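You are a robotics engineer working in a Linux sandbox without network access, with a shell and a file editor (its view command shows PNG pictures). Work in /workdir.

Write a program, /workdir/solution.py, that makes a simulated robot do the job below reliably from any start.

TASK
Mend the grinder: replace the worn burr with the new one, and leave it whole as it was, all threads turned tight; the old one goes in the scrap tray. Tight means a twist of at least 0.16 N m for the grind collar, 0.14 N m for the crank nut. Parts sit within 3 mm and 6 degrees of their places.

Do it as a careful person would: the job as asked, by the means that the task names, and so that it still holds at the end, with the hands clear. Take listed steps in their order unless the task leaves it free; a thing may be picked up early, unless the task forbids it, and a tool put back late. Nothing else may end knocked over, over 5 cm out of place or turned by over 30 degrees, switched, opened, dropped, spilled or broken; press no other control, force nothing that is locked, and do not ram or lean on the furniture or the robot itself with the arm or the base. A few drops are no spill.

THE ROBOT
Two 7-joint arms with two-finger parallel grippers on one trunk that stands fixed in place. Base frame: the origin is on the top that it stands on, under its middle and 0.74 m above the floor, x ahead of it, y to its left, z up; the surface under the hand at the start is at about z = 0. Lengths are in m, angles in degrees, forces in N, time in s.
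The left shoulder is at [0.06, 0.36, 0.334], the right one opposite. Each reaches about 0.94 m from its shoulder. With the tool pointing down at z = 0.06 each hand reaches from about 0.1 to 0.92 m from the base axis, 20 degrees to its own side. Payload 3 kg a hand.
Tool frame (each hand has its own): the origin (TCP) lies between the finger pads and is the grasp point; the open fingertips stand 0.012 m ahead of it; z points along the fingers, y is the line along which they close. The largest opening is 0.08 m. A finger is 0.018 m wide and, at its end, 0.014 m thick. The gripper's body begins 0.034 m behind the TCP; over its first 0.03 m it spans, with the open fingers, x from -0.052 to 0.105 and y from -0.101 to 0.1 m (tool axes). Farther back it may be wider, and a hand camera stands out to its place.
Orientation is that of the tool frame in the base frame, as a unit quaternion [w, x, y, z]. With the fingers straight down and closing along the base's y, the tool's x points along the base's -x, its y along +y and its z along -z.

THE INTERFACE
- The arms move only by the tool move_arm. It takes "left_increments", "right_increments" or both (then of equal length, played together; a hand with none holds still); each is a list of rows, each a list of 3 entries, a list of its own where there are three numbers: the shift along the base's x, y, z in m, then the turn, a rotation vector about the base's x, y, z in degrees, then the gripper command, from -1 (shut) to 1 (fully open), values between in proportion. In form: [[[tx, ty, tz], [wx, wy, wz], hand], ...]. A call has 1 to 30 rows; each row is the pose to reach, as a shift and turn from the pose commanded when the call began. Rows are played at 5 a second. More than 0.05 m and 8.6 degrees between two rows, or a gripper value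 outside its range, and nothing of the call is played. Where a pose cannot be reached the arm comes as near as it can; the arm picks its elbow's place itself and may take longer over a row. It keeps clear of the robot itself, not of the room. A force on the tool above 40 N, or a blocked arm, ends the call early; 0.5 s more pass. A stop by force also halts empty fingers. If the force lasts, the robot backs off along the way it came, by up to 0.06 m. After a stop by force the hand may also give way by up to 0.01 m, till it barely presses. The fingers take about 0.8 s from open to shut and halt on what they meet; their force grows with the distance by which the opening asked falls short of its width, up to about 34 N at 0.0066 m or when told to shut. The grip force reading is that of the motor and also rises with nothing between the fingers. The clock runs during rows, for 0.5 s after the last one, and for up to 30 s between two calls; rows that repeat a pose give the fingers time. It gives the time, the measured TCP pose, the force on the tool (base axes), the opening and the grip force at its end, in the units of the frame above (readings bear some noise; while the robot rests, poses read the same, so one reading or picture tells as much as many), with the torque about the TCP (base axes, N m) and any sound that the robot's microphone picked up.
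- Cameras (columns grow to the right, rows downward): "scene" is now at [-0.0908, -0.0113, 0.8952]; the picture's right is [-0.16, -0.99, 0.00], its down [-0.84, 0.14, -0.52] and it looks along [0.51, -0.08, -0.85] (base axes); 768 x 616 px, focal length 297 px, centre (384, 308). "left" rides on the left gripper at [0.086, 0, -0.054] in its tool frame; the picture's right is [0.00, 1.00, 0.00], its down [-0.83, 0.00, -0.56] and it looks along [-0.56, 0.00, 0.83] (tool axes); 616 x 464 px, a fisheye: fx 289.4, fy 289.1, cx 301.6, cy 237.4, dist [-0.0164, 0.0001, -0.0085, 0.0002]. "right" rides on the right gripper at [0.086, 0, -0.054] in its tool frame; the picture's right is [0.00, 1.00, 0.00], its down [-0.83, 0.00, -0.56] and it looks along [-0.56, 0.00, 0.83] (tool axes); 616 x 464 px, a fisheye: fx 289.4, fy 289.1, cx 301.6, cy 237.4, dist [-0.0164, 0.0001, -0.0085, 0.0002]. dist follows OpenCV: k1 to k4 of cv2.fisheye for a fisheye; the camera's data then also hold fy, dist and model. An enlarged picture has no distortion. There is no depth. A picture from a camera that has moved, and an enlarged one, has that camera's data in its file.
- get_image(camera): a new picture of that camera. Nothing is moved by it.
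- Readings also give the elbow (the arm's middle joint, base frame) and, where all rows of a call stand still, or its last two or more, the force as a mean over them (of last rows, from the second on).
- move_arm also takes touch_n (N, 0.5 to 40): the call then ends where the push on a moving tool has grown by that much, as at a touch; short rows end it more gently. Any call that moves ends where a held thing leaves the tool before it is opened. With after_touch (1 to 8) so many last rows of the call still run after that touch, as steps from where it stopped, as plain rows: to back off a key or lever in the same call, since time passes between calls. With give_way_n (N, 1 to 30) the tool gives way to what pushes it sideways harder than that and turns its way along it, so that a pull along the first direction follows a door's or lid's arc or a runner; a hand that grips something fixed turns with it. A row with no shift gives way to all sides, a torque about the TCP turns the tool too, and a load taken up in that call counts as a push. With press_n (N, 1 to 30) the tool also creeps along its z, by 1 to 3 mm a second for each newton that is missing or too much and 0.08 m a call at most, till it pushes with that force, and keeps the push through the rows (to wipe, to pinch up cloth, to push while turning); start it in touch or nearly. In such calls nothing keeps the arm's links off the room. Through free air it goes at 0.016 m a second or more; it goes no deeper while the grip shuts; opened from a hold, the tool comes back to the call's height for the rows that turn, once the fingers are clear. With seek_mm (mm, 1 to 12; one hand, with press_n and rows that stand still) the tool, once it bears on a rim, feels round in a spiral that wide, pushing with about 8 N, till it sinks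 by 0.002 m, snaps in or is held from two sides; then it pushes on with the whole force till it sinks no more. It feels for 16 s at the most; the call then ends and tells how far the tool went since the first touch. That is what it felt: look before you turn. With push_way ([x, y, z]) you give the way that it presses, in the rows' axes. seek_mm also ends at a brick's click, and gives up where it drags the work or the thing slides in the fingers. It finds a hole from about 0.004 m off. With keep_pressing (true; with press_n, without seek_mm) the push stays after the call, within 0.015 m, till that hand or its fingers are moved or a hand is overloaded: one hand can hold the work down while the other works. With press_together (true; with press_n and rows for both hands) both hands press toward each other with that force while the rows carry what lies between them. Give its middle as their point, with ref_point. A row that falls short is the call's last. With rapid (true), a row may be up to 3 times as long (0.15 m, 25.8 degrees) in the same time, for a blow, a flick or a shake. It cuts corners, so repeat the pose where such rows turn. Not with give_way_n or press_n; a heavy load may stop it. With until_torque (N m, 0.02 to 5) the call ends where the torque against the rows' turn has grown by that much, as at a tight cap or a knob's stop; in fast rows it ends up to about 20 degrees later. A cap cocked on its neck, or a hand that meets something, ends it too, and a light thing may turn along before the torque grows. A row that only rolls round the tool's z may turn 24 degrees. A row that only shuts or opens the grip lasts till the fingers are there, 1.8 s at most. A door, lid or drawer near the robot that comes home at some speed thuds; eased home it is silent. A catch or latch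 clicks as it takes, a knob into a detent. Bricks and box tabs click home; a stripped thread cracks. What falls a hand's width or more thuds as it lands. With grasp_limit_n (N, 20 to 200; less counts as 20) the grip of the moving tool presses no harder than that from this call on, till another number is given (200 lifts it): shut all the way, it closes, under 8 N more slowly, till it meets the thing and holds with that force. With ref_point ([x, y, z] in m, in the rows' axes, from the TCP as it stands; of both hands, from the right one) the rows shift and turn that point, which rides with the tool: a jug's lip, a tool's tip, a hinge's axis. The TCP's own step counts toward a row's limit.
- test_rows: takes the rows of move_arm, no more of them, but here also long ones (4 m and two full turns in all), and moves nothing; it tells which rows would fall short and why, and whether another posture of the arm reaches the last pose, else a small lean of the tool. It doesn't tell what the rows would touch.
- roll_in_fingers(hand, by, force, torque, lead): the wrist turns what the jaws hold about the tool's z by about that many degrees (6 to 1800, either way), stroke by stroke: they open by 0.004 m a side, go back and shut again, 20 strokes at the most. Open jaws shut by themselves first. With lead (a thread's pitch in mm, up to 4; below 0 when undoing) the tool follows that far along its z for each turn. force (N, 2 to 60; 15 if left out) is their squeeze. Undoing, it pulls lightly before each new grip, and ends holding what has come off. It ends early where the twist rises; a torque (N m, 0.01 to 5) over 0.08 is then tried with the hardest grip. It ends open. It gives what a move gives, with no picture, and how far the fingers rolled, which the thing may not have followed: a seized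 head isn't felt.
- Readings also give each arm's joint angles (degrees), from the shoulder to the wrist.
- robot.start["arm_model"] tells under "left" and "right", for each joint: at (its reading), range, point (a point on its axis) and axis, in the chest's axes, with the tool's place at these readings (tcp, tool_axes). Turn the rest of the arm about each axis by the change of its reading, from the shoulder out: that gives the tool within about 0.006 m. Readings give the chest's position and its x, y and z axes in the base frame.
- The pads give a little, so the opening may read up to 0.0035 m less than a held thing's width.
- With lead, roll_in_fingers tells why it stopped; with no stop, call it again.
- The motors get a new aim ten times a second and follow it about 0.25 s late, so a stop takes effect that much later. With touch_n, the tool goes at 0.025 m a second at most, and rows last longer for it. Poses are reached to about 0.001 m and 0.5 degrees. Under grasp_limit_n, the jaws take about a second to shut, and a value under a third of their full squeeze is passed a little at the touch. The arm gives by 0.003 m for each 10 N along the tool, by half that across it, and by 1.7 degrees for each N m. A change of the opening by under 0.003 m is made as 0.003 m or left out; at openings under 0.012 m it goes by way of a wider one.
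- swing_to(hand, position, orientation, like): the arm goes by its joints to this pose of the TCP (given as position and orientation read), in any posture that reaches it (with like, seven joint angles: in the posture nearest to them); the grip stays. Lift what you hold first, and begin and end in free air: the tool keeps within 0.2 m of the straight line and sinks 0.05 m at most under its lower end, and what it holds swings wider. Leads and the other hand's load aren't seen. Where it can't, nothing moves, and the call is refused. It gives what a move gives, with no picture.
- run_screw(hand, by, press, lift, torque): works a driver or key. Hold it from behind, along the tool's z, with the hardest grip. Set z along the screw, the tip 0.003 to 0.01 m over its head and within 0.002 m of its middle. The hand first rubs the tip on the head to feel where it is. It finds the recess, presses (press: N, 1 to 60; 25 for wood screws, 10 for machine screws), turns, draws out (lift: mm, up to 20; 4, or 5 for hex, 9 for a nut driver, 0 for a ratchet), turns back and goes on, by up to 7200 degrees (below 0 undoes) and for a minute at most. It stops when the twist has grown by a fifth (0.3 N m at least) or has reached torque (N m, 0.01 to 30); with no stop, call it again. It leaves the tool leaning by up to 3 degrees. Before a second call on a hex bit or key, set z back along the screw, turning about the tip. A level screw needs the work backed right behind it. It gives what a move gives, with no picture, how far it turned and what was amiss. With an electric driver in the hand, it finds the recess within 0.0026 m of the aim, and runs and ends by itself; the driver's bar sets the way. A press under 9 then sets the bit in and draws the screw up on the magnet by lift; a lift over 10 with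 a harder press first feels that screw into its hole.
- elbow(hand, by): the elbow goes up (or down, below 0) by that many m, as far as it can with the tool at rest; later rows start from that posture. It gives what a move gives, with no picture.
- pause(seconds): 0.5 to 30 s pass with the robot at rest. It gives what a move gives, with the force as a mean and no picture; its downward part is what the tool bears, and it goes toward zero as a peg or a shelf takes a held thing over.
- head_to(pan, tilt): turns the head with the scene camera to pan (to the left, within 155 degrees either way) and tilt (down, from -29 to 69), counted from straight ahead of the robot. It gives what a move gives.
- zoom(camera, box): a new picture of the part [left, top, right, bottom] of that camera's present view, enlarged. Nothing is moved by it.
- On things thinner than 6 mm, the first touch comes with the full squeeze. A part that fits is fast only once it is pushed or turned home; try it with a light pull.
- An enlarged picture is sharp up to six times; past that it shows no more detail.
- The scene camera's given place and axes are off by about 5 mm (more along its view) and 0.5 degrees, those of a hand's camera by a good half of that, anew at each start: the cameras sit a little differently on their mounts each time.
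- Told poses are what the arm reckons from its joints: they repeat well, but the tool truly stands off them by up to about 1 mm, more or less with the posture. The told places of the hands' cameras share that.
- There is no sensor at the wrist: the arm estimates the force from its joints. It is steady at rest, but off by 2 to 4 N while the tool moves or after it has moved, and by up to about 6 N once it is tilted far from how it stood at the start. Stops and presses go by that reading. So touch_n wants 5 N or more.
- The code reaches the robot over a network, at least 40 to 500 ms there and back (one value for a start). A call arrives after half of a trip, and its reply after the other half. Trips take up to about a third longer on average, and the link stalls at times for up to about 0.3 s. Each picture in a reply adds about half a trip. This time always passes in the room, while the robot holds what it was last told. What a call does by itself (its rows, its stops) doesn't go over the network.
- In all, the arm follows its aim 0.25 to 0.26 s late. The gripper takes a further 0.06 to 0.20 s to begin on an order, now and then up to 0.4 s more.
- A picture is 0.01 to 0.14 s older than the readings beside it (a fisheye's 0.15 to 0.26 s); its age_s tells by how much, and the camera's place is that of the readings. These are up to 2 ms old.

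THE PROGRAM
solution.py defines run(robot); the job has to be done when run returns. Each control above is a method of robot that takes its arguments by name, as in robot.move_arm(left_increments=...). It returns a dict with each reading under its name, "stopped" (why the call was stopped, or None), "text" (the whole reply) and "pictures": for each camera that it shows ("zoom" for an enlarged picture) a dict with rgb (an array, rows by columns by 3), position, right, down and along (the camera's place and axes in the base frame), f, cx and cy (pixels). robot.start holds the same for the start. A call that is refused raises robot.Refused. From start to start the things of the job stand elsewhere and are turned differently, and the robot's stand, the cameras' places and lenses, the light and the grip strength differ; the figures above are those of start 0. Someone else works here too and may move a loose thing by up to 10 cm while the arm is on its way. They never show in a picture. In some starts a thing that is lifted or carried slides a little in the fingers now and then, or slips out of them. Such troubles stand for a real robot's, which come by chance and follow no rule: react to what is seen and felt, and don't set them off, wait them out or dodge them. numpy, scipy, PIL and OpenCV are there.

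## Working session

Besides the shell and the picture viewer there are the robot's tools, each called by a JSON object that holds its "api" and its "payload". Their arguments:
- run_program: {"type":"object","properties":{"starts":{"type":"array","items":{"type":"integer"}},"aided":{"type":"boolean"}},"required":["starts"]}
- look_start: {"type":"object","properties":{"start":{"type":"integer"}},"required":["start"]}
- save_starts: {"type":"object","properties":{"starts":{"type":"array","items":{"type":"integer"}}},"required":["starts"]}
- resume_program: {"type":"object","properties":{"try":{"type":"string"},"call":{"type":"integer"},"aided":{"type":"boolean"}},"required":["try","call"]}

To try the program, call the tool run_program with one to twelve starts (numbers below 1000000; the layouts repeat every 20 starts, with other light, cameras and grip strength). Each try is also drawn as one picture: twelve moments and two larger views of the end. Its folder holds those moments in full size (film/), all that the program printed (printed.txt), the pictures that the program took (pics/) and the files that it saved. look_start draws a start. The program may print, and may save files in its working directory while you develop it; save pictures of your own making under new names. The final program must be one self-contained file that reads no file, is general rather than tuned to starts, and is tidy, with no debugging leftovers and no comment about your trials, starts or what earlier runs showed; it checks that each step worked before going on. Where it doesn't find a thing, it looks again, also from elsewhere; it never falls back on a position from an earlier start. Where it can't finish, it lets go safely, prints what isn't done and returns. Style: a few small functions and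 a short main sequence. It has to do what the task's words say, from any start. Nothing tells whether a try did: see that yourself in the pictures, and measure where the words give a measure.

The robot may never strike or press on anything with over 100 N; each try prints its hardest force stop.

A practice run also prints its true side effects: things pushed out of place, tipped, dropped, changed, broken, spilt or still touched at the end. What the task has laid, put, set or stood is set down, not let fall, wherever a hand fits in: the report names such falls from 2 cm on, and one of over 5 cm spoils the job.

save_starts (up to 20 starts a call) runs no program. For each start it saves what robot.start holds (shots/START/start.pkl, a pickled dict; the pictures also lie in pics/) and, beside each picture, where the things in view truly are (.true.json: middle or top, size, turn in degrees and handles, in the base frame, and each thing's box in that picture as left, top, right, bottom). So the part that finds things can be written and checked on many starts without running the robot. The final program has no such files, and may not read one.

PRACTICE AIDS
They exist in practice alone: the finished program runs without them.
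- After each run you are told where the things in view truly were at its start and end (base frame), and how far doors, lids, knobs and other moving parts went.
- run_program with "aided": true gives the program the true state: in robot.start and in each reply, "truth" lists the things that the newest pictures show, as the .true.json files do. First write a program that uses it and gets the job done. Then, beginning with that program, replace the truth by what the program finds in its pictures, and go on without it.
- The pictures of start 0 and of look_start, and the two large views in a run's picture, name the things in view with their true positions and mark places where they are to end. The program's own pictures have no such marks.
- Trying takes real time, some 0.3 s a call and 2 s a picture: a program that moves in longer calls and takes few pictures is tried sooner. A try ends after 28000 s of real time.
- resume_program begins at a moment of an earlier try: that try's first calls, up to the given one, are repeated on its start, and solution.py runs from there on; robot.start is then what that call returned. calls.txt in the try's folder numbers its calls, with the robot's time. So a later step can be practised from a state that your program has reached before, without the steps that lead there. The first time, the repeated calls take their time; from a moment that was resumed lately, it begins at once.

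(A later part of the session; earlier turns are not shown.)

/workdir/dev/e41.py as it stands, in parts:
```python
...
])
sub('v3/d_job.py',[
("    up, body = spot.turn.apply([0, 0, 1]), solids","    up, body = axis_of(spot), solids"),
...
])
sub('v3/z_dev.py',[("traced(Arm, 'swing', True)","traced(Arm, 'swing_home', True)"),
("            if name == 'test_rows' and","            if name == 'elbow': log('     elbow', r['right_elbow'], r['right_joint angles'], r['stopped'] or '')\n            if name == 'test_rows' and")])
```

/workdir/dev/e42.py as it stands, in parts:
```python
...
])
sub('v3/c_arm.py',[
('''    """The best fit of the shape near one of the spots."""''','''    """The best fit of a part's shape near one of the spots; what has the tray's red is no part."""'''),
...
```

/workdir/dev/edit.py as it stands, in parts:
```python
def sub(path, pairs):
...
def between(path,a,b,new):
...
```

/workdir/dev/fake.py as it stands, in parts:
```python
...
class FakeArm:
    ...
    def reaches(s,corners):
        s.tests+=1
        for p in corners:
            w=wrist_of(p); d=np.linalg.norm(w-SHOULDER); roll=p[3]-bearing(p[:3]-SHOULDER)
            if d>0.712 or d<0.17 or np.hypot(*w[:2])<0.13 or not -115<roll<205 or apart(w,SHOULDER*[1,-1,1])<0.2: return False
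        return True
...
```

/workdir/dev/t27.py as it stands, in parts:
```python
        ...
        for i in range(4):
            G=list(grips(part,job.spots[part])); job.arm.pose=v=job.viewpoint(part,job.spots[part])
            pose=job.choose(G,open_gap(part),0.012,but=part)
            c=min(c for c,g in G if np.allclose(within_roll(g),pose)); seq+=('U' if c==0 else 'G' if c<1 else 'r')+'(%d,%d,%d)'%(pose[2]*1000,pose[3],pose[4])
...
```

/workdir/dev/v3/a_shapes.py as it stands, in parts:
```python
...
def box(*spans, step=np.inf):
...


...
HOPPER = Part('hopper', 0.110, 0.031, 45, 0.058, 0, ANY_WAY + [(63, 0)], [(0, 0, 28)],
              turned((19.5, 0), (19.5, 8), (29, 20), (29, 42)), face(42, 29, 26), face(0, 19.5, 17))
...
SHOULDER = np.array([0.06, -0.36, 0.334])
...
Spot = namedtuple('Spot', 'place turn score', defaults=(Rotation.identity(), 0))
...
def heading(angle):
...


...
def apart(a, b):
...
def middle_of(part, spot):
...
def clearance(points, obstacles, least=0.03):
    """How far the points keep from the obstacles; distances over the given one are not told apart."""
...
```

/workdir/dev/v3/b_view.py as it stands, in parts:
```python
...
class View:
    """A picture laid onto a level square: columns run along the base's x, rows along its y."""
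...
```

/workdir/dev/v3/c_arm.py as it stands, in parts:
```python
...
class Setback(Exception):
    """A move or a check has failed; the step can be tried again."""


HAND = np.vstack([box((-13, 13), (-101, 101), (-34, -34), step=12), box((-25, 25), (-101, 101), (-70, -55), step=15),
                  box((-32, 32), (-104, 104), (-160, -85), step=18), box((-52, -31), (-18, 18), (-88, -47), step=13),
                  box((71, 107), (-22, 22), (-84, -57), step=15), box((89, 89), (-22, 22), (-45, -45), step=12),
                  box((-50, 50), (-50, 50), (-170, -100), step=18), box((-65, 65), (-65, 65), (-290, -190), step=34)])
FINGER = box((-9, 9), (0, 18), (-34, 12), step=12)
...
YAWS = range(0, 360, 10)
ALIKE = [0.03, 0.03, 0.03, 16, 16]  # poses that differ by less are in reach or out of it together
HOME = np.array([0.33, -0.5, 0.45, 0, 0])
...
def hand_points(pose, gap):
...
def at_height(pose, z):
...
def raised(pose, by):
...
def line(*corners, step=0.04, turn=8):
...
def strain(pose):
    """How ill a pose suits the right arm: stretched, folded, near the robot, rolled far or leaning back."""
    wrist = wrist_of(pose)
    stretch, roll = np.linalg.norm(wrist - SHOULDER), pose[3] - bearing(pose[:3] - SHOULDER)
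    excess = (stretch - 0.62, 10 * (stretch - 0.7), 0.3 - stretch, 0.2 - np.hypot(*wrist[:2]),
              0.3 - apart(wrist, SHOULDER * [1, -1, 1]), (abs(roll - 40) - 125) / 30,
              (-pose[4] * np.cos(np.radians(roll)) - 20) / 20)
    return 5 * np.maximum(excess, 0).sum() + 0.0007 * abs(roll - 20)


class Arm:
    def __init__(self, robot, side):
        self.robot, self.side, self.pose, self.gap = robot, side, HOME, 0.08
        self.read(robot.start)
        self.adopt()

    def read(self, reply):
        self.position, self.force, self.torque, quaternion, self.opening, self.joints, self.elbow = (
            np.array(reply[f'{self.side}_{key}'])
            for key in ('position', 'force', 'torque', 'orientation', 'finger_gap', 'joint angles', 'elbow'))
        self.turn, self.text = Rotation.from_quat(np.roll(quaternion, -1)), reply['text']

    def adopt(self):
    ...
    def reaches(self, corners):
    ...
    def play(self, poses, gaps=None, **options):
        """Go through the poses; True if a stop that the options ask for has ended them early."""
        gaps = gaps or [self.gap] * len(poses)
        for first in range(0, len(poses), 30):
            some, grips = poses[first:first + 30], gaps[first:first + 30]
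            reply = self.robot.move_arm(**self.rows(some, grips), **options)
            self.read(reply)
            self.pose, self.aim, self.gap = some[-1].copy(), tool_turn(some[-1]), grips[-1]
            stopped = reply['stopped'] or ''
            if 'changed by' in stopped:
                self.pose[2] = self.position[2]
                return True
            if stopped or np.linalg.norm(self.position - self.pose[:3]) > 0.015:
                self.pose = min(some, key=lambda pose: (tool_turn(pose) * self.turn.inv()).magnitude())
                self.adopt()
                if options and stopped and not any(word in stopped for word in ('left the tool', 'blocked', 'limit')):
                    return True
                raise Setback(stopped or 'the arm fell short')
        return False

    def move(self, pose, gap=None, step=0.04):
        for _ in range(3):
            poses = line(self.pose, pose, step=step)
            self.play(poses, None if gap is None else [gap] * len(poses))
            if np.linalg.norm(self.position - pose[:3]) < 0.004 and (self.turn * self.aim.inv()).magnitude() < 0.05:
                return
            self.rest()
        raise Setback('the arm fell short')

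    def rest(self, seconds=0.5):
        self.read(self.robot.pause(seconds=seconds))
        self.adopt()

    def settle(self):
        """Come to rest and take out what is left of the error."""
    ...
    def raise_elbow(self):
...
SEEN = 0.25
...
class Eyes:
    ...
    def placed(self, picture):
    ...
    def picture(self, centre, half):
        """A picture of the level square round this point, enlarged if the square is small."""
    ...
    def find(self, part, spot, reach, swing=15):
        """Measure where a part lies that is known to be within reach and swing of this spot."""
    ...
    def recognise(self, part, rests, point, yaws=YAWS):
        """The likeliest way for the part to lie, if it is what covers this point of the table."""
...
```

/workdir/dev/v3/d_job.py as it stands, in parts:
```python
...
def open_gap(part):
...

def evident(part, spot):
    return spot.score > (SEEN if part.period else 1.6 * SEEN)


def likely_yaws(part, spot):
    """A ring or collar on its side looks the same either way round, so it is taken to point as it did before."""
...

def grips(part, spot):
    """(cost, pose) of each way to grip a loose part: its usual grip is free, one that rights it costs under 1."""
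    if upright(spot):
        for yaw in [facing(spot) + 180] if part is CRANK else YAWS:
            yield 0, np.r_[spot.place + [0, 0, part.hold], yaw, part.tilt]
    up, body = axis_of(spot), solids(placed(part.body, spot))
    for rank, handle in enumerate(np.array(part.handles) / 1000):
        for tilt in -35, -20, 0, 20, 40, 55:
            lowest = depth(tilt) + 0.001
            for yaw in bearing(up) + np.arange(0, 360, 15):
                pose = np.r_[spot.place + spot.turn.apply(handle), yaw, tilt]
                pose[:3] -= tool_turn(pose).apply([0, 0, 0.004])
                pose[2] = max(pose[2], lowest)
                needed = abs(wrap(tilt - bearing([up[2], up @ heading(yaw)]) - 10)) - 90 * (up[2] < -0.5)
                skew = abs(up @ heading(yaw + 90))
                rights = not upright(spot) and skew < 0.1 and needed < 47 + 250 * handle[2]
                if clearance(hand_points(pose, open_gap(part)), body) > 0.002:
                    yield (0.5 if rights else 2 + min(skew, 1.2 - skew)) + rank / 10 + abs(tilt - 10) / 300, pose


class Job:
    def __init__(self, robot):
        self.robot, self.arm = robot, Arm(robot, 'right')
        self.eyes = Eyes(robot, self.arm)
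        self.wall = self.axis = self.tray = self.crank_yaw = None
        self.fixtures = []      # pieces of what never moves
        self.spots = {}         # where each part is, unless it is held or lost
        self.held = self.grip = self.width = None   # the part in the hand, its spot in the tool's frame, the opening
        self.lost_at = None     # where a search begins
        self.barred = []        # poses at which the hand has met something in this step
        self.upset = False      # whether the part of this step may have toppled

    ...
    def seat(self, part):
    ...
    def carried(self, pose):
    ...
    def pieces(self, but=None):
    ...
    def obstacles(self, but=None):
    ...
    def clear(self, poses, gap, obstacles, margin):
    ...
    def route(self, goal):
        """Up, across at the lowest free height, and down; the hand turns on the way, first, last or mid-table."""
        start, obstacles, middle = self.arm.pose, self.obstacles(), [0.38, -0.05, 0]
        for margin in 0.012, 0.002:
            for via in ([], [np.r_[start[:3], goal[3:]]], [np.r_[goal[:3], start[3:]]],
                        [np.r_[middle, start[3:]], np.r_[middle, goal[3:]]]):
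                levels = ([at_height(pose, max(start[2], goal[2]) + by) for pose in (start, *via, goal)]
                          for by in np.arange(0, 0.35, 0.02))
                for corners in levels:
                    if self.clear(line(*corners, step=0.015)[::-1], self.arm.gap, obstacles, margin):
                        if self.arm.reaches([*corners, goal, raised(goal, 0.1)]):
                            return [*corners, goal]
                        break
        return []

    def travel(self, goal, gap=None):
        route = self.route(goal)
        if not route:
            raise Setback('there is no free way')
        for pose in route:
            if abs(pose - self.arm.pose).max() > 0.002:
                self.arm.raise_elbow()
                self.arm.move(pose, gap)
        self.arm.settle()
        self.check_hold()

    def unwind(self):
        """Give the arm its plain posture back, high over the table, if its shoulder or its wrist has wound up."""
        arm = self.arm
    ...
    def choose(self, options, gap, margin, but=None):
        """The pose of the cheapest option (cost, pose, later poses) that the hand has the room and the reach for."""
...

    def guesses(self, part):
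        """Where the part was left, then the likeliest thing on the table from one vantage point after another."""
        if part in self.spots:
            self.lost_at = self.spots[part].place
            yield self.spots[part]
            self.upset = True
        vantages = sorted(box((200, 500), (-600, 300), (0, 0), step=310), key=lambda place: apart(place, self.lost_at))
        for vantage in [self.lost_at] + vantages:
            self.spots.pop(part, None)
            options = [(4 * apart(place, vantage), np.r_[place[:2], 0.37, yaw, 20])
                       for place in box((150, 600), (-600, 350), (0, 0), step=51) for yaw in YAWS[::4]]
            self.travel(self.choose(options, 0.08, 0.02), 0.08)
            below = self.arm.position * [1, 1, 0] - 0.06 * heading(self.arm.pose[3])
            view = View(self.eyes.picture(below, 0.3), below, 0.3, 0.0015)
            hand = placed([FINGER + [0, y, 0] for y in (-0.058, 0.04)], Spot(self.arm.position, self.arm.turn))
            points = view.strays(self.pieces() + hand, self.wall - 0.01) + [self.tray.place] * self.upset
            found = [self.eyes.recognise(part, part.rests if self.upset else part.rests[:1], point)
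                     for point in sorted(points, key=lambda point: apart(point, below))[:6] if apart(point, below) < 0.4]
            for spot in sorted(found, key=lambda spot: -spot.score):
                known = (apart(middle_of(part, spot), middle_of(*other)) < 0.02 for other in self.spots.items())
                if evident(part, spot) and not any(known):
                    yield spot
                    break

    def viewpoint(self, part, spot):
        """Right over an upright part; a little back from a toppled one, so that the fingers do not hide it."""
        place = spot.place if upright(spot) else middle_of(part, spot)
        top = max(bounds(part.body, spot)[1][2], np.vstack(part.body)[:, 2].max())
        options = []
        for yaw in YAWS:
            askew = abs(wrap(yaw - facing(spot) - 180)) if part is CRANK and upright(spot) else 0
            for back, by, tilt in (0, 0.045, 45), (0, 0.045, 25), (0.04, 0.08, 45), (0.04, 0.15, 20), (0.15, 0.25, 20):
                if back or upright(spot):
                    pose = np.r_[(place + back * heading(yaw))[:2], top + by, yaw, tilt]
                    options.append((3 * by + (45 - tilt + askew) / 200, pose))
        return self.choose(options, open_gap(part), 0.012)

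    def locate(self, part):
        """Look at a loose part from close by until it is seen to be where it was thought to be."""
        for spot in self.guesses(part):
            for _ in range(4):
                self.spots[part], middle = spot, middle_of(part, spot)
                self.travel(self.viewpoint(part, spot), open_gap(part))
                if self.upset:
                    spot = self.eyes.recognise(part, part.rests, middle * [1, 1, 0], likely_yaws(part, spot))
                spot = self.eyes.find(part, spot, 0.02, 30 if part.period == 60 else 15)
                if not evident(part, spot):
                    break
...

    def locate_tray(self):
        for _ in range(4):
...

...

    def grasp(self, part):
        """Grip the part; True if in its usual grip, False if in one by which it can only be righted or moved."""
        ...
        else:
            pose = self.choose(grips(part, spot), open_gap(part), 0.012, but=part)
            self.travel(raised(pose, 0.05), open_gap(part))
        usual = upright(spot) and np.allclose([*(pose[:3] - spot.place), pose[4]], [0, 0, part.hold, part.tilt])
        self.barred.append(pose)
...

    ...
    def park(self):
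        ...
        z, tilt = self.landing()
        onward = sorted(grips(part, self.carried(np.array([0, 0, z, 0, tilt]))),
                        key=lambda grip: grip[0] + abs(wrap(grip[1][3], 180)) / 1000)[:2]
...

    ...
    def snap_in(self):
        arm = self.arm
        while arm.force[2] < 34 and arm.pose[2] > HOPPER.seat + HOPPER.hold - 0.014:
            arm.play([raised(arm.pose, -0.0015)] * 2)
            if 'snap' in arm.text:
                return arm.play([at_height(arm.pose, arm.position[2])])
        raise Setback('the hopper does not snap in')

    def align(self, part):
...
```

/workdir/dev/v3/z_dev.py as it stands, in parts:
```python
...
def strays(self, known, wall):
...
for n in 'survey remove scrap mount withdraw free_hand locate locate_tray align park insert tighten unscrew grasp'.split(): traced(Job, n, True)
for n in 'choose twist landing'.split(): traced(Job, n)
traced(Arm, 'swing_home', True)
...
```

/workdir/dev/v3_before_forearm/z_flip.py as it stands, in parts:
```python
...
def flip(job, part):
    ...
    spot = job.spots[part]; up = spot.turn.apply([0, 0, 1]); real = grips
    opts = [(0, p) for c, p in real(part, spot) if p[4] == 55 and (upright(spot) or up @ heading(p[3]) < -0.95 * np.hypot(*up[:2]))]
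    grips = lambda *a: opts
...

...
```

```bash
cd /workdir/dev; cat > e43.py <<'EOF'
from edit import *
sub('v3/c_arm.py',[
('''    """A move or a check has failed; the step can be tried again."""
''','''    """A move or a check has failed; the step can be tried again."""


class Shortfall(Setback):
    """The arm has not reached a pose, though nothing stopped it."""
'''),
("ALIKE = [0.03, 0.03, 0.03, 16, 16]","ALIKE = [0.03, 0.03, 0.06, 16, 16]"),
('''    excess = (stretch - 0.62, 10 * (stretch - 0.7), 0.3 - stretch, 0.2 - np.hypot(*wrist[:2]),
              0.3 - apart(wrist, SHOULDER * [1, -1, 1]), (abs(roll - 40) - 125) / 30,
''','''    excess = (stretch - 0.62, 10 * (stretch - 0.7), 0.3 - stretch, 5 * (0.27 - stretch), 0.2 - np.hypot(*wrist[:2]),
              0.3 - apart(wrist, SHOULDER * [1, -1, 1]), (abs(roll - 40) - 125) / 30,
'''),
("        self.robot, self.side, self.pose, self.gap = robot, side, HOME, 0.08\n","        self.robot, self.side, self.pose, self.gap, self.sound = robot, side, HOME, 0.08, ''\n"),
("        self.turn, self.text = Rotation.from_quat(np.roll(quaternion, -1)), reply['text']\n",
 "        self.turn = Rotation.from_quat(np.roll(quaternion, -1))\n        self.sound = reply['text'].partition('heard:')[2] or self.sound  # the last one\n"),
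("                raise Setback(stopped or 'the arm fell short')","                raise Setback(stopped) if stopped else Shortfall('the arm fell short')"),
])
between('v3/c_arm.py',"    def move(self, pose","    def rest(",'''    def move(self, pose, gap=None, step=0.04):
        """Go straight to the pose, or come back if it proves to be out of reach."""
        start = self.pose
        with suppress(Shortfall):
            for _ in range(3):
                poses = line(self.pose, pose, step=step)
                self.play(poses, None if gap is None else [gap] * len(poses))
                if np.linalg.norm(self.position - pose[:3]) < 0.004 and (self.turn * self.aim.inv()).magnitude() < 0.05:
                    return
                self.rest()
        self.play(line(self.pose, start, step=step))
        raise Shortfall('the arm fell short')

''')
sub('v3/d_job.py',[
('''def evident(part, spot):
    return spot.score > (SEEN if part.period else 1.6 * SEEN)
''','''def evidence(part, spot):
    """Over 1 if the part may well be at this spot; round shapes are mistaken more easily."""
    return spot.score / (SEEN if part.period else 1.6 * SEEN)
'''),
("def grips(part, spot):","def grips(part, spot, gap):"),
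("clearance(hand_points(pose, open_gap(part)), body)","clearance(hand_points(pose, gap), body)"),
("grips(part, self.carried(np.array([0, 0, z, 0, tilt]))),","grips(part, self.carried(np.array([0, 0, z, 0, tilt])), open_gap(part)),"),
("        self.barred = []        # poses at which the hand has met something in this step","        self.barred = []        # poses that have proved blocked or out of reach in this step"),
('''        start, obstacles, middle = self.arm.pose, self.obstacles(), [0.38, -0.05, 0]
''','''        start, obstacles, middle = self.arm.pose, self.obstacles(), [0.38, -0.05, 0]
        bearable = max(strain(start), strain(goal)) + 0.8
'''),
('''                    if self.clear(line(*corners, step=0.015)[::-1], self.arm.gap, obstacles, margin):
                        if self.arm.reaches([*corners, goal, raised(goal, 0.1)]):
''','''                    poses = line(*corners, step=0.015)
                    if self.clear(poses[::-1], self.arm.gap, obstacles, margin):
                        if max(map(strain, poses)) < bearable and self.arm.reaches([*corners, goal, raised(goal, 0.1)]):
'''),
('''        for pose in route:
            if abs(pose - self.arm.pose).max() > 0.002:
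                self.arm.raise_elbow()
                self.arm.move(pose, gap)
''','''        try:
            for pose in route:
                if abs(pose - self.arm.pose).max() > 0.002:
                    self.arm.raise_elbow()
                    self.arm.move(pose, gap)
        except Shortfall:
            self.barred.append(goal)
            raise
'''),
('''            pose = self.choose(grips(part, spot), open_gap(part), 0.012, but=part)
            self.travel(raised(pose, 0.05), open_gap(part))
''','''            pose, gap = self.best_grip(part)
            self.travel(raised(pose, 0.05), gap)
'''),
('''    def grasp(self, part):''','''    def best_grip(self, part):
        """The pose and the opening to come with, which is narrower or wider than usual in a cramped place."""
        for gap in open_gap(part), part.width + 0.007, 0.08:
            with suppress(Setback):
                return self.choose(grips(part, self.spots[part], gap), gap, 0.012, but=part), gap
        raise Setback(f'the hand cannot get at the {part.name}')

    def grasp(self, part):'''),
('''        while arm.force[2] < 34 and arm.pose[2] > HOPPER.seat + HOPPER.hold - 0.014:
            arm.play([raised(arm.pose, -0.0015)] * 2)
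            if 'snap' in arm.text:
                return arm.play([at_height(arm.pose, arm.position[2])])
        raise Setback('the hopper does not snap in')
''','''        while 'snap' not in arm.sound:
            if arm.force[2] > 34 or arm.pose[2] < HOPPER.seat + HOPPER.hold - 0.014:
                raise Setback('the hopper does not snap in')
            arm.play([raised(arm.pose, -0.0015)] * 2)
        arm.play([at_height(arm.pose, arm.position[2])])
'''),
])
between('v3/d_job.py',"    def guesses(self, part):","    def viewpoint(",'''    def scan(self, part, vantage):
        """Look down on the table about this point: the spots where the part may be, the likeliest first."""
        self.spots.pop(part, None)
        options = [(4 * apart(place, vantage), np.r_[place[:2], 0.37, yaw, 20])
                   for place in box((150, 600), (-600, 350), (0, 0), step=51) for yaw in YAWS[::4]]
        self.travel(self.choose(options, 0.08, 0.02), 0.08)
        below = self.arm.position * [1, 1, 0] - 0.06 * heading(self.arm.pose[3])
        view = View(self.eyes.picture(below, 0.3), below, 0.3, 0.0015)
        hand = placed([FINGER + [0, y, 0] for y in (-0.058, 0.04)], Spot(self.arm.position, self.arm.turn))
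        points = view.strays(self.pieces() + hand, self.wall - 0.01) + [self.tray.place] * self.upset
        points = sorted((p for p in points if p[0] > 0 and apart(p, below) < 0.4), key=lambda p: apart(p, below))
        found = [self.eyes.recognise(part, part.rests if self.upset else part.rests[:1], p) for p in points[:6]]
        found = [spot for spot in found if clearance(middle_of(part, spot)[None], self.obstacles()) > 0]
        return sorted((spot for spot in found if evidence(part, spot) > 1), key=lambda spot: -spot.score)

    def guesses(self, part):
        """Where the part was left, then what is seen from one vantage point after another, doubtful things last."""
        if part in self.spots:
            self.lost_at = self.spots[part].place
            yield self.spots[part]
            self.upset = True
        vantages, doubtful = box((200, 500), (-600, 300), (0, 0), step=310), []
        for vantage in [self.lost_at, *sorted(vantages, key=lambda place: apart(place, self.lost_at))]:
            found = self.scan(part, vantage)
            if found and (evidence(part, found[0]) > 1.4 or not self.upset):
                yield found.pop(0)
            doubtful += found
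        yield from sorted(doubtful, key=lambda spot: -spot.score)[:4]

''')
between('v3/d_job.py',"    def locate(self, part):","    def locate_tray(",'''    def confirm(self, part, spot):
        """Look at a spot from close by, until the part is seen to be where it was thought to be."""
        for _ in range(4):
            self.spots[part], middle = spot, middle_of(part, spot)
            self.travel(self.viewpoint(part, spot), open_gap(part))
            if self.upset:
                spot = self.eyes.recognise(part, part.rests, middle * [1, 1, 0], likely_yaws(part, spot))
            spot = self.eyes.find(part, spot, 0.02, 30 if part.period == 60 else 15)
            if evidence(part, spot) < 1:
                break
            if np.linalg.norm(middle_of(part, spot) - middle) < 0.006:
                return spot
        raise Setback(f'the {part.name} is not there')

    def locate(self, part):
        for spot in self.guesses(part):
            with suppress(Setback):
                self.spots[part] = self.confirm(part, spot)
                return
        self.spots.pop(part, None)
        if self.upset and apart(self.lost_at, self.axis) < 0.15:  # it may have dropped over the post
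            self.spots[part] = self.seat(part)
        raise Setback(f'the {part.name} is not to be found on the table')

''')
sub('v3/z_flip.py',[("real(part, spot)","real(part, spot, open_gap(part))")])
sub('v3/z_dev.py',[("for n in 'choose twist landing'.split()","for n in 'choose twist landing confirm'.split()")])
EOF
python e43.py; sed -i 's/grips(part,job.spots\[part\]))/grips(part,job.spots[part],gap))/; s/pose=job.choose(G,open_gap(part),0.012,but=part)/pose,gap=job.best_grip(part); G=list(grips(part,job.spots[part],gap))/; s/G=list(grips(part,job.spots\[part\],gap)); job.arm.pose/job.arm.pose/' t19.py t27.py; grep -n "best_grip\|viewpoint" t19.py t27.py; sed -i 's/if d>0.712 or d<0.17/if d>0.712 or d<0.21/' fake.py; sh build.sh z_dev.py; python t27.py | cut -c1-150
```

```text
t19.py:18:                    job.arm.pose=job.viewpoint(part,job.spots[part])
t19.py:19:                    pose,gap=job.best_grip(part); G=list(grips(part,job.spots[part],gap))
t27.py:17:            job.arm.pose=v=job.viewpoint(part,job.spots[part])
t27.py:18:            pose,gap=job.best_grip(part); G=list(grips(part,job.spots[part],gap))
0 ['U(88,0,45)', 'U(88,110,45)', 'U(88,0,45)', 'U(88,30,45)']
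1 ['U(88,39,45)', 'U(88,20,45)', 'U(88,40,45)', 'U(88,50,45)']
2 ['U(88,-50,45)', 'U(88,80,45)', 'U(88,10,45)', 'r(82,60,0)U(88,80,45)']
3 ['U(88,30,45)', 'U(88,20,45)', 'U(88,0,45)', 'U(88,110,45)']
4 ['U(88,59,45)', 'U(88,50,45)', 'U(88,30,45)', 'U(88,60,45)']
5 ['U(88,-50,45)', 'U(88,59,45)', 'U(88,60,45)', 'U(88,0,45)']
6 ['U(88,60,45)', 'U(88,60,45)', 'U(88,50,45)', 'U(88,99,45)']
7 ['U(88,100,45)', 'U(88,80,45)', 'U(88,70,45)', 'U(88,110,45)']
8 ['U(88,100,45)', 'U(88,80,45)', 'U(88,120,45)', 'r(82,0,0)U(88,70,45)']
9 ['U(88,60,45)', 'U(88,60,45)', 'U(88,50,45)', 'U(88,150,45)']
10 ['U(88,30,45)', 'U(88,70,45)', 'r(94,180,0)U(88,99,45)', 'U(88,70,45)']
11 ['U(88,40,45)', 'U(88,60,45)', 'U(88,59,45)', 'U(88,70,45)']
12 ['U(88,80,45)', 'U(88,110,45)', 'U(88,80,45)', 'r(82,60,0)U(88,80,45)']
13 ['r(81,45,20)U(88,80,45)', 'U(88,-50,45)', 'r(93,0,20)U(88,80,45)', 'r(81,30,20)U(88,80,45)']
14 ['U(88,20,45)', 'U(88,70,45)', 'U(88,70,45)', 'U(88,90,45)']
15 ['U(88,80,45)', 'U(88,70,45)', 'U(88,70,45)', 'U(88,50,45)']
16 ['r(82,165,0)U(88,90,45)', 'U(88,30,45)', 'r(81,105,20)U(88,70,45)', 'U(88,70,45)']
17 ['U(88,80,45)', 'U(88,90,45)', 'U(88,70,45)', 'U(88,69,45)']
18 ['U(88,-40,45)', 'U(88,-40,45)', 'U(88,-29,45)', 'U(88,-29,45)']
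19 ['U(88,60,45)', 'U(88,90,45)', 'U(88,100,45)', 'U(88,70,45)']
```

```bash
cd /workdir && ls && ls dev dev/v3 && wc -l dev/v3/*.py && cat dev/build.sh
```

```text
dev
pics
runs
shots
solution.py
start0
dev:
base.py
build.sh
calib.py
cases
e1.py
e40.py
e41.py
e42.py
e43.py
edit.py
fake.py
index.py
kin.py
lib.py
mont.py
out.png
slides.py
t1.py
t10.py
t11.py
t12.py
t13.py
t14.py
t15.py
t16.py
t17.py
t18.pkl
t18.py
t18b.py
t19.pkl
t19.py
t2.py
t20.py
t21.py
t22.py
t23.py
t24.py
t25.py
t26.py
t27.py
t28.py
t29.npy
t29.py
t3.py
t30.py
t31.py
t32.py
t33.py
t34.py
t35.py
t36.py
t37.py
t38.py
t39.py
t4.py
t40.py
t41.py
t42.py
t43.py
t44.py
t45.py
t46.py
t5.py
t6.py
t7.py
t8.py
t9.py
util.py
v1
v2
v3
v3_before_forearm
vis.py

dev/v3:
a_shapes.py
b_view.py
c_arm.py
d_job.py
z_dev.py
z_drop.py
z_elbow.py
z_flip.py
  145 dev/v3/a_shapes.py
  110 dev/v3/b_view.py
  283 dev/v3/c_arm.py
  556 dev/v3/d_job.py
  100 dev/v3/z_dev.py
   26 dev/v3/z_drop.py
    9 dev/v3/z_elbow.py
   43 dev/v3/z_flip.py
 1272 total
cd /workdir/dev/v3; cat a_shapes.py b_view.py c_arm.py d_job.py "$@" > /workdir/solution.py
```

```bash
cd /workdir && cat dev/v3/a_shapes.py dev/v3/b_view.py
```

```text
"""Replace the grinder's worn burr with the right arm, guided by the head and hand cameras."""
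from collections import namedtuple
from contextlib import suppress

import cv2
import numpy as np
from scipy.spatial import ConvexHull
from scipy.spatial.transform import Rotation


# ---------------------------------------------------------------- shapes
# A shape is a list of convex pieces, each an array of points. Sizes are written in mm and kept in m.

def disc(radius, z, sides=32, x=0):
    angles = (np.arange(sides) + 0.5) * 2 * np.pi / sides
    corner = radius / np.cos(np.pi / sides)
    return np.c_[x + corner * np.cos(angles), corner * np.sin(angles), np.full(sides, z)] / 1000


def turned(*profile, **kind):
    rings = [disc(radius, z, **kind) for radius, z in profile]
    return [np.vstack(pair) for pair in zip(rings, rings[1:])]


def box(*spans, step=np.inf):
    axes = [np.linspace(a, b, 2 + int((b - a) / step) if b > a else 1) for a, b in spans]
    return np.stack(np.meshgrid(*axes), -1).reshape(-1, 3) / 1000


def face(z, *radii, sides=32):
    return [disc(radius, z + 0.05 * index * np.sign(z - 1), sides) for index, radius in enumerate(radii)]


class Part(namedtuple('Part', 'name seat hold tilt width period rests handles body top under')):
    """seat: height of its foot in the grinder. hold, tilt, width: its usual grip, the TCP that far over its foot.
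    period: the turn after which it looks the same (0 if it is round). rests: the ways (lean, spin) it can lie.
    handles: the points by which it can be held otherwise. body, top, under: its shape and its two faces."""
    __hash__, __eq__ = object.__hash__, object.__eq__


ANY_WAY = [(0, 0), (90, 0), (180, 0)]
NUT = Part('crank nut', 0.181, 0.0155, 0, 0.024, 0, ANY_WAY, [(0, 0, 10)],
           turned((7, 0), (7, 4)) + turned((12, 4), (12, 15.5)), face(15.5, 12, 3.8), face(0, 7, 3.8))
NUT_STEM = [disc(7.2, 15.5)]  # the rim that only a nut on its head shows from above
CRANK = Part('crank', 0.168, 0.0165, 45, 0.0235, 360, [(0, 0), (79, 90), (79, -90), (80, 0)],
             [(75, 0, 35), (0, 0, 6.5), (40, 0, 6.5)],
             turned((12, 0), (12, 13), sides=12) + [box((12, 80), (-6, 6), (3, 10))]
             + turned((6, 10), (12, 35), (8, 44), x=75),
             [box((11, 82), (-6, 6), (10, 10)), disc(12, 13, 12), disc(6.8, 13.05, 6), disc(11, 36, x=77)], [])
COVER = Part('hopper cover', 0.145, 0.0205, 0, 0.057, 0, ANY_WAY, [(0, 0, 12.5)],
             turned((25, 0), (25, 7)) + turned((28.7, 7), (28.7, 18)), face(18, 28.7, 8.7), face(0, 25, 8.7))
HOPPER = Part('hopper', 0.110, 0.031, 45, 0.058, 0, ANY_WAY + [(63, 0)], [(0, 0, 28)],
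              turned((19.5, 0), (19.5, 8), (29, 20), (29, 42)), face(42, 29, 26), face(0, 19.5, 17))
COLLAR = Part('grind collar', 0.084, 0.030, 45, 0.058, 0, ANY_WAY, [(0, 0, 17)],
              turned((28.7, 0), (28.7, 34)), face(34, 28.7, 20.5), face(0, 28.7, 25))
RING = Part('grinding ring', 0.076, 0.035, 45, 0.042, 0, ANY_WAY, [(0, 0, 15)],
            turned((21, 0), (21, 30)), face(30, 21, 16.5), face(0, 21, 15))
WORN = Part('worn burr', 0.076, 0.088, 45, 0.016, 60, [(0, 0), (94, 0)], [(0, 0, z) for z in (78, 90, 60, 42, 14)],
            turned((13.5, 0), (10, 28)) + turned((8, 28), (8, 92)) + turned((6, 92), (6, 104), sides=6),
            [disc(7.9, 92)] + face(104, 6, 3.9, sides=6), [])
NEW = WORN._replace(name='new burr')
STACK = [NUT, CRANK, COVER, HOPPER, COLLAR, RING]
POST_TOP = 0.1905

# The hand works a thread in strokes between the yaws low and high, by so many degrees a row.
Thread = namedtuple('Thread', 'pitch turns low high row torque')
THREADS = {NUT: Thread(0.001, 6, -20, 210, 23, 0.35), COLLAR: Thread(0.002, 3, 25, 140, 8, 0.6)}

# The things that stand round the parts: how each looks from afar, and the room that the hand leaves it.
GRINDER = [box((-55, 55), (-55, 55), (0, 76))] + turned((29, 84), (29, 163))
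GRINDER_ROOM = ([box((-57, 57), (-57, 57), (0, 77)), box((-83, 83), (-15, 15), (0, 40)),
                 box((-15, 15), (-83, 83), (0, 40))] + turned((26, 76), (26, 96)) + turned((12, 96), (12, 195)))
TRAY = [box((-75, 75), (-60, 60), (0, 35)), box((-75, 75), (-60, 60), (35, 35))]
TRAY_ROOM = ([box((-80, 80), (-65, 65), (-10, 0))] + [box((x, x + 10), (-65, 65), (0, 37)) for x in (-80, 70)]
             + [box((-80, 80), (y, y + 10), (0, 37)) for y in (-65, 55)])
LEAFLET = [np.vstack([box((-96, 96), (-210, 210), (0, 0)), box((0, 0), (-210, 210), (265, 265))])]
LEAFLET_ROOM = [np.vstack([box((-106, 104), (-217, 217), (0, 0)), box((-10, 8), (-217, 217), (274, 274))])]
WALL = box((-15, 300), (-1500, 1500), (-100, 1500))
SHOULDER = np.array([0.06, -0.36, 0.334])
ROBOT_FEET = turned((80, 0), (80, 30)) + [turned((110, 0), (110, 30))[0] + SHOULDER * [1, y, 0] for y in (1, -1)]

Spot = namedtuple('Spot', 'place turn score', defaults=(Rotation.identity(), 0))


def turn_of(yaw, lean=0, spin=0):
    return Rotation.from_euler('ZYZ', [yaw, lean, spin], degrees=True)


def placed(shape, spot):
    return [piece @ spot.turn.as_matrix().T + spot.place for piece in shape]


def heading(angle):
    return np.array([np.cos(np.radians(angle)), np.sin(np.radians(angle)), 0])


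def unit(vector):
    return vector / np.linalg.norm(vector)


def bearing(vector):
    return np.degrees(np.arctan2(vector[1], vector[0]))


def facing(spot):
    return bearing(spot.turn.apply([1, 0, 0]))


def wrap(angle, period=360):
    return (angle + period / 2) % period - period / 2


def apart(a, b):
    return np.linalg.norm(a[:2] - b[:2])


def axis_of(spot):
    return spot.turn.apply([0, 0, 1])


def upright(spot):
    return axis_of(spot)[2] > 0.95


def bounds(shape, spot):
    points = np.vstack(placed(shape, spot))
    return points.min(0), points.max(0)


def middle_of(part, spot):
    return sum(bounds(part.body, spot)) / 2


def solids(pieces):
    return (np.array([piece.min(0) for piece in pieces]), np.array([piece.max(0) for piece in pieces]),
            [ConvexHull(piece).equations for piece in pieces])


def clearance(points, obstacles, least=0.03):
    """How far the points keep from the obstacles; distances over the given one are not told apart."""
    lows, highs, planes = obstacles
    for index in np.flatnonzero(((lows - least < points.max(0)) & (highs + least > points.min(0))).all(1)):
        near = points[((points > lows[index] - least) & (points < highs[index] + least)).all(1)]
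        least = (near @ planes[index][:, :3].T + planes[index][:, 3]).max(1).min(initial=least)
    return least


# ---------------------------------------------------------------- seeing

def project(picture, points):
    x, y, z = ((points - picture['position']) @ picture[axis] for axis in ('right', 'down', 'along'))
    scale = 1 / np.maximum(z, 1e-6)
    if picture.get('model') == 'fisheye':
        radius = np.hypot(x, y) + 1e-9
        angle = np.arctan2(radius, z)
        scale = angle * np.polyval(np.r_[picture['dist'][::-1], 1], angle ** 2) / radius
    return np.stack([picture['cx'] + picture['f'] * scale * x,
                     picture['cy'] + picture.get('fy', picture['f']) * scale * y], -1)


def blurred(image, sigma):
    return cv2.GaussianBlur(image.astype(np.float32), (0, 0), sigma)


def edges(image):
    """Each edge as a thin ridge of height one, its direction coded without regard to which side is brighter."""
    smooth = blurred(image, 1)
    x, y = (np.atleast_3d(cv2.Sobel(smooth, -1, *way)) for way in ((1, 0), (0, 1)))
    xx, yy, xy = (x * x).sum(2), (y * y).sum(2), (x * y).sum(2)
    power = xx + yy
    grain = 1 + 12 * np.median(power[smooth.any(2)]) if image.ndim == 3 else 1
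    return np.dstack([xx - yy, 2 * xy]) / (cv2.dilate(power, np.ones((5, 5))) + np.float32(grain))[..., None]


def borders(mask):
    """The border of a region, each piece of it pointing inward."""
    return np.dstack(np.gradient(blurred(mask > 0, 1.5)))


class View:
    """A picture laid onto a level square: columns run along the base's x, rows along its y."""

    def __init__(self, picture, centre, half, step):
        self.eye, self.corner, self.step = picture['position'], centre - [half, half, 0], step
        span = np.arange(0, 2 * half, step)
        self.points = self.corner + np.dstack([*np.meshgrid(span, span), np.zeros((len(span),) * 2)])
        smooth = blurred(picture['rgb'], 0.4 * step * picture['f'] / np.linalg.norm(centre - self.eye))
        self.rgb = cv2.remap(smooth, project(picture, self.points).astype(np.float32), None, cv2.INTER_LINEAR)
        self.logs = np.log(blurred(self.rgb, 1) + 5)
        self.green = self.logs[..., 1:2] - self.logs[..., ::2]
        self.red = np.float32((self.green[..., 0] < -0.45) & (self.green[..., 1] < 0.25))
        self.code, self.field, self.taboo = edges, edges(self.rgb), 0 * self.red

    def only(self, mask):
        """Match shapes against this region from now on, not against the picture's edges."""
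        self.code, self.field = borders, borders(mask)
        return self

    def table(self):
        """Where the picture has the table's green, judged against its own colour cast."""
        seen = self.green[self.rgb.any(2)]
        usual = np.median(seen[seen.sum(1) >= np.median(seen.sum(1))], 0)
        return (self.green > usual - [0.1, 0.13]).all(2) & self.rgb.any(2)

    def reddest(self):
        column, row = cv2.minMaxLoc(blurred(self.red, 0.04 / self.step))[3]
        return self.points[row, column]

    def pixels(self, points):
        rays = points - self.eye
        return (self.eye + rays * (self.corner[2] - self.eye[2]) / rays[:, 2:] - self.corner)[:, :2] / self.step

    def sketch(self, pieces):
        outlines = [self.pixels(p) for p in sorted(pieces, key=lambda p: -np.linalg.norm(p.mean(0) - self.eye))]
        corner = np.floor(np.vstack(outlines).min(0)) - 5
        size = (np.vstack(outlines).max(0) - corner + 6).astype(int)
        canvas = np.zeros(size[::-1] * 3, np.uint8)
        for index, outline in enumerate(outlines):
            hull = cv2.convexHull(np.int32(16 * (3 * (outline - corner) + 1)))
            cv2.fillConvexPoly(canvas, hull, 80 + index * 67 % 170, shift=4)
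        return cv2.resize(canvas, tuple(size), interpolation=cv2.INTER_AREA), corner

    def fit(self, shape, spot, reach):
        """Slide the drawn shape to where the picture bears it out best, keeping its rim off what is taboo."""
        pieces = placed(shape, spot)
        canvas, corner = self.sketch(pieces)
        pattern, slack = self.code(canvas), int(reach / self.step) + 1
        size = canvas.shape[1] + 2 * slack, canvas.shape[0] + 2 * slack
        window, taboo = (cv2.warpAffine(layer, np.c_[np.eye(2), slack - corner], size)
                         for layer in (self.field, self.taboo))
        scores = cv2.matchTemplate(window, pattern, cv2.TM_CCORR) / (pattern ** 2).sum()
        if taboo.any():
            rim = np.float32((canvas > 0) & (cv2.distanceTransform(canvas, cv2.DIST_L2, 3) < 0.004 / self.step))
            scores -= cv2.matchTemplate(taboo, rim / rim.sum(), cv2.TM_CCORR)
        _, score, _, peak = cv2.minMaxLoc(cv2.resize(scores, None, fx=3, fy=3, interpolation=cv2.INTER_CUBIC))
        nearness = (self.eye[2] - np.vstack(pieces)[:, 2].mean()) / (self.eye[2] - self.corner[2])
        shift = ((np.array(peak) - 1) / 3 - slack) * self.step * nearness
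        return Spot(spot.place + [*shift, 0], spot.turn, score)

    def best(self, shape, spots, reach, turns=(0,)):
        ranked = sorted((self.fit(shape, spot, reach) for spot in spots), key=lambda spot: -spot.score)
        closer = [Spot(spot.place, turn_of(turn) * spot.turn) for spot in ranked[:3] for turn in turns]
        return max((self.fit(shape, spot, reach / 4) for spot in closer), key=lambda spot: spot.score)

    def strays(self, known, wall):
        """Middles of the small things on the table that the known pieces do not account for."""
        hidden = np.uint8(self.points[..., 0] > wall)
        for piece in known:
            cv2.fillConvexPoly(hidden, cv2.convexHull(np.int32(self.pixels(piece))), 1)
        detail = abs(self.logs - blurred(self.logs, 3)).max(2)
        marked = cv2.morphologyEx(np.uint8(~self.table() | (detail > 0.1)), cv2.MORPH_CLOSE, np.ones((5, 5)))
        marked = cv2.morphologyEx(marked & ~cv2.dilate(hidden, np.ones((9, 9))), cv2.MORPH_OPEN, np.ones((4, 4)))
        _, _, sizes, middles = cv2.connectedComponentsWithStats(marked)
        return [self.corner + [*middle * self.step, 0] for size, middle in zip(sizes[1:], middles[1:])
                if size[2:4].max() * self.step < 0.17]
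```

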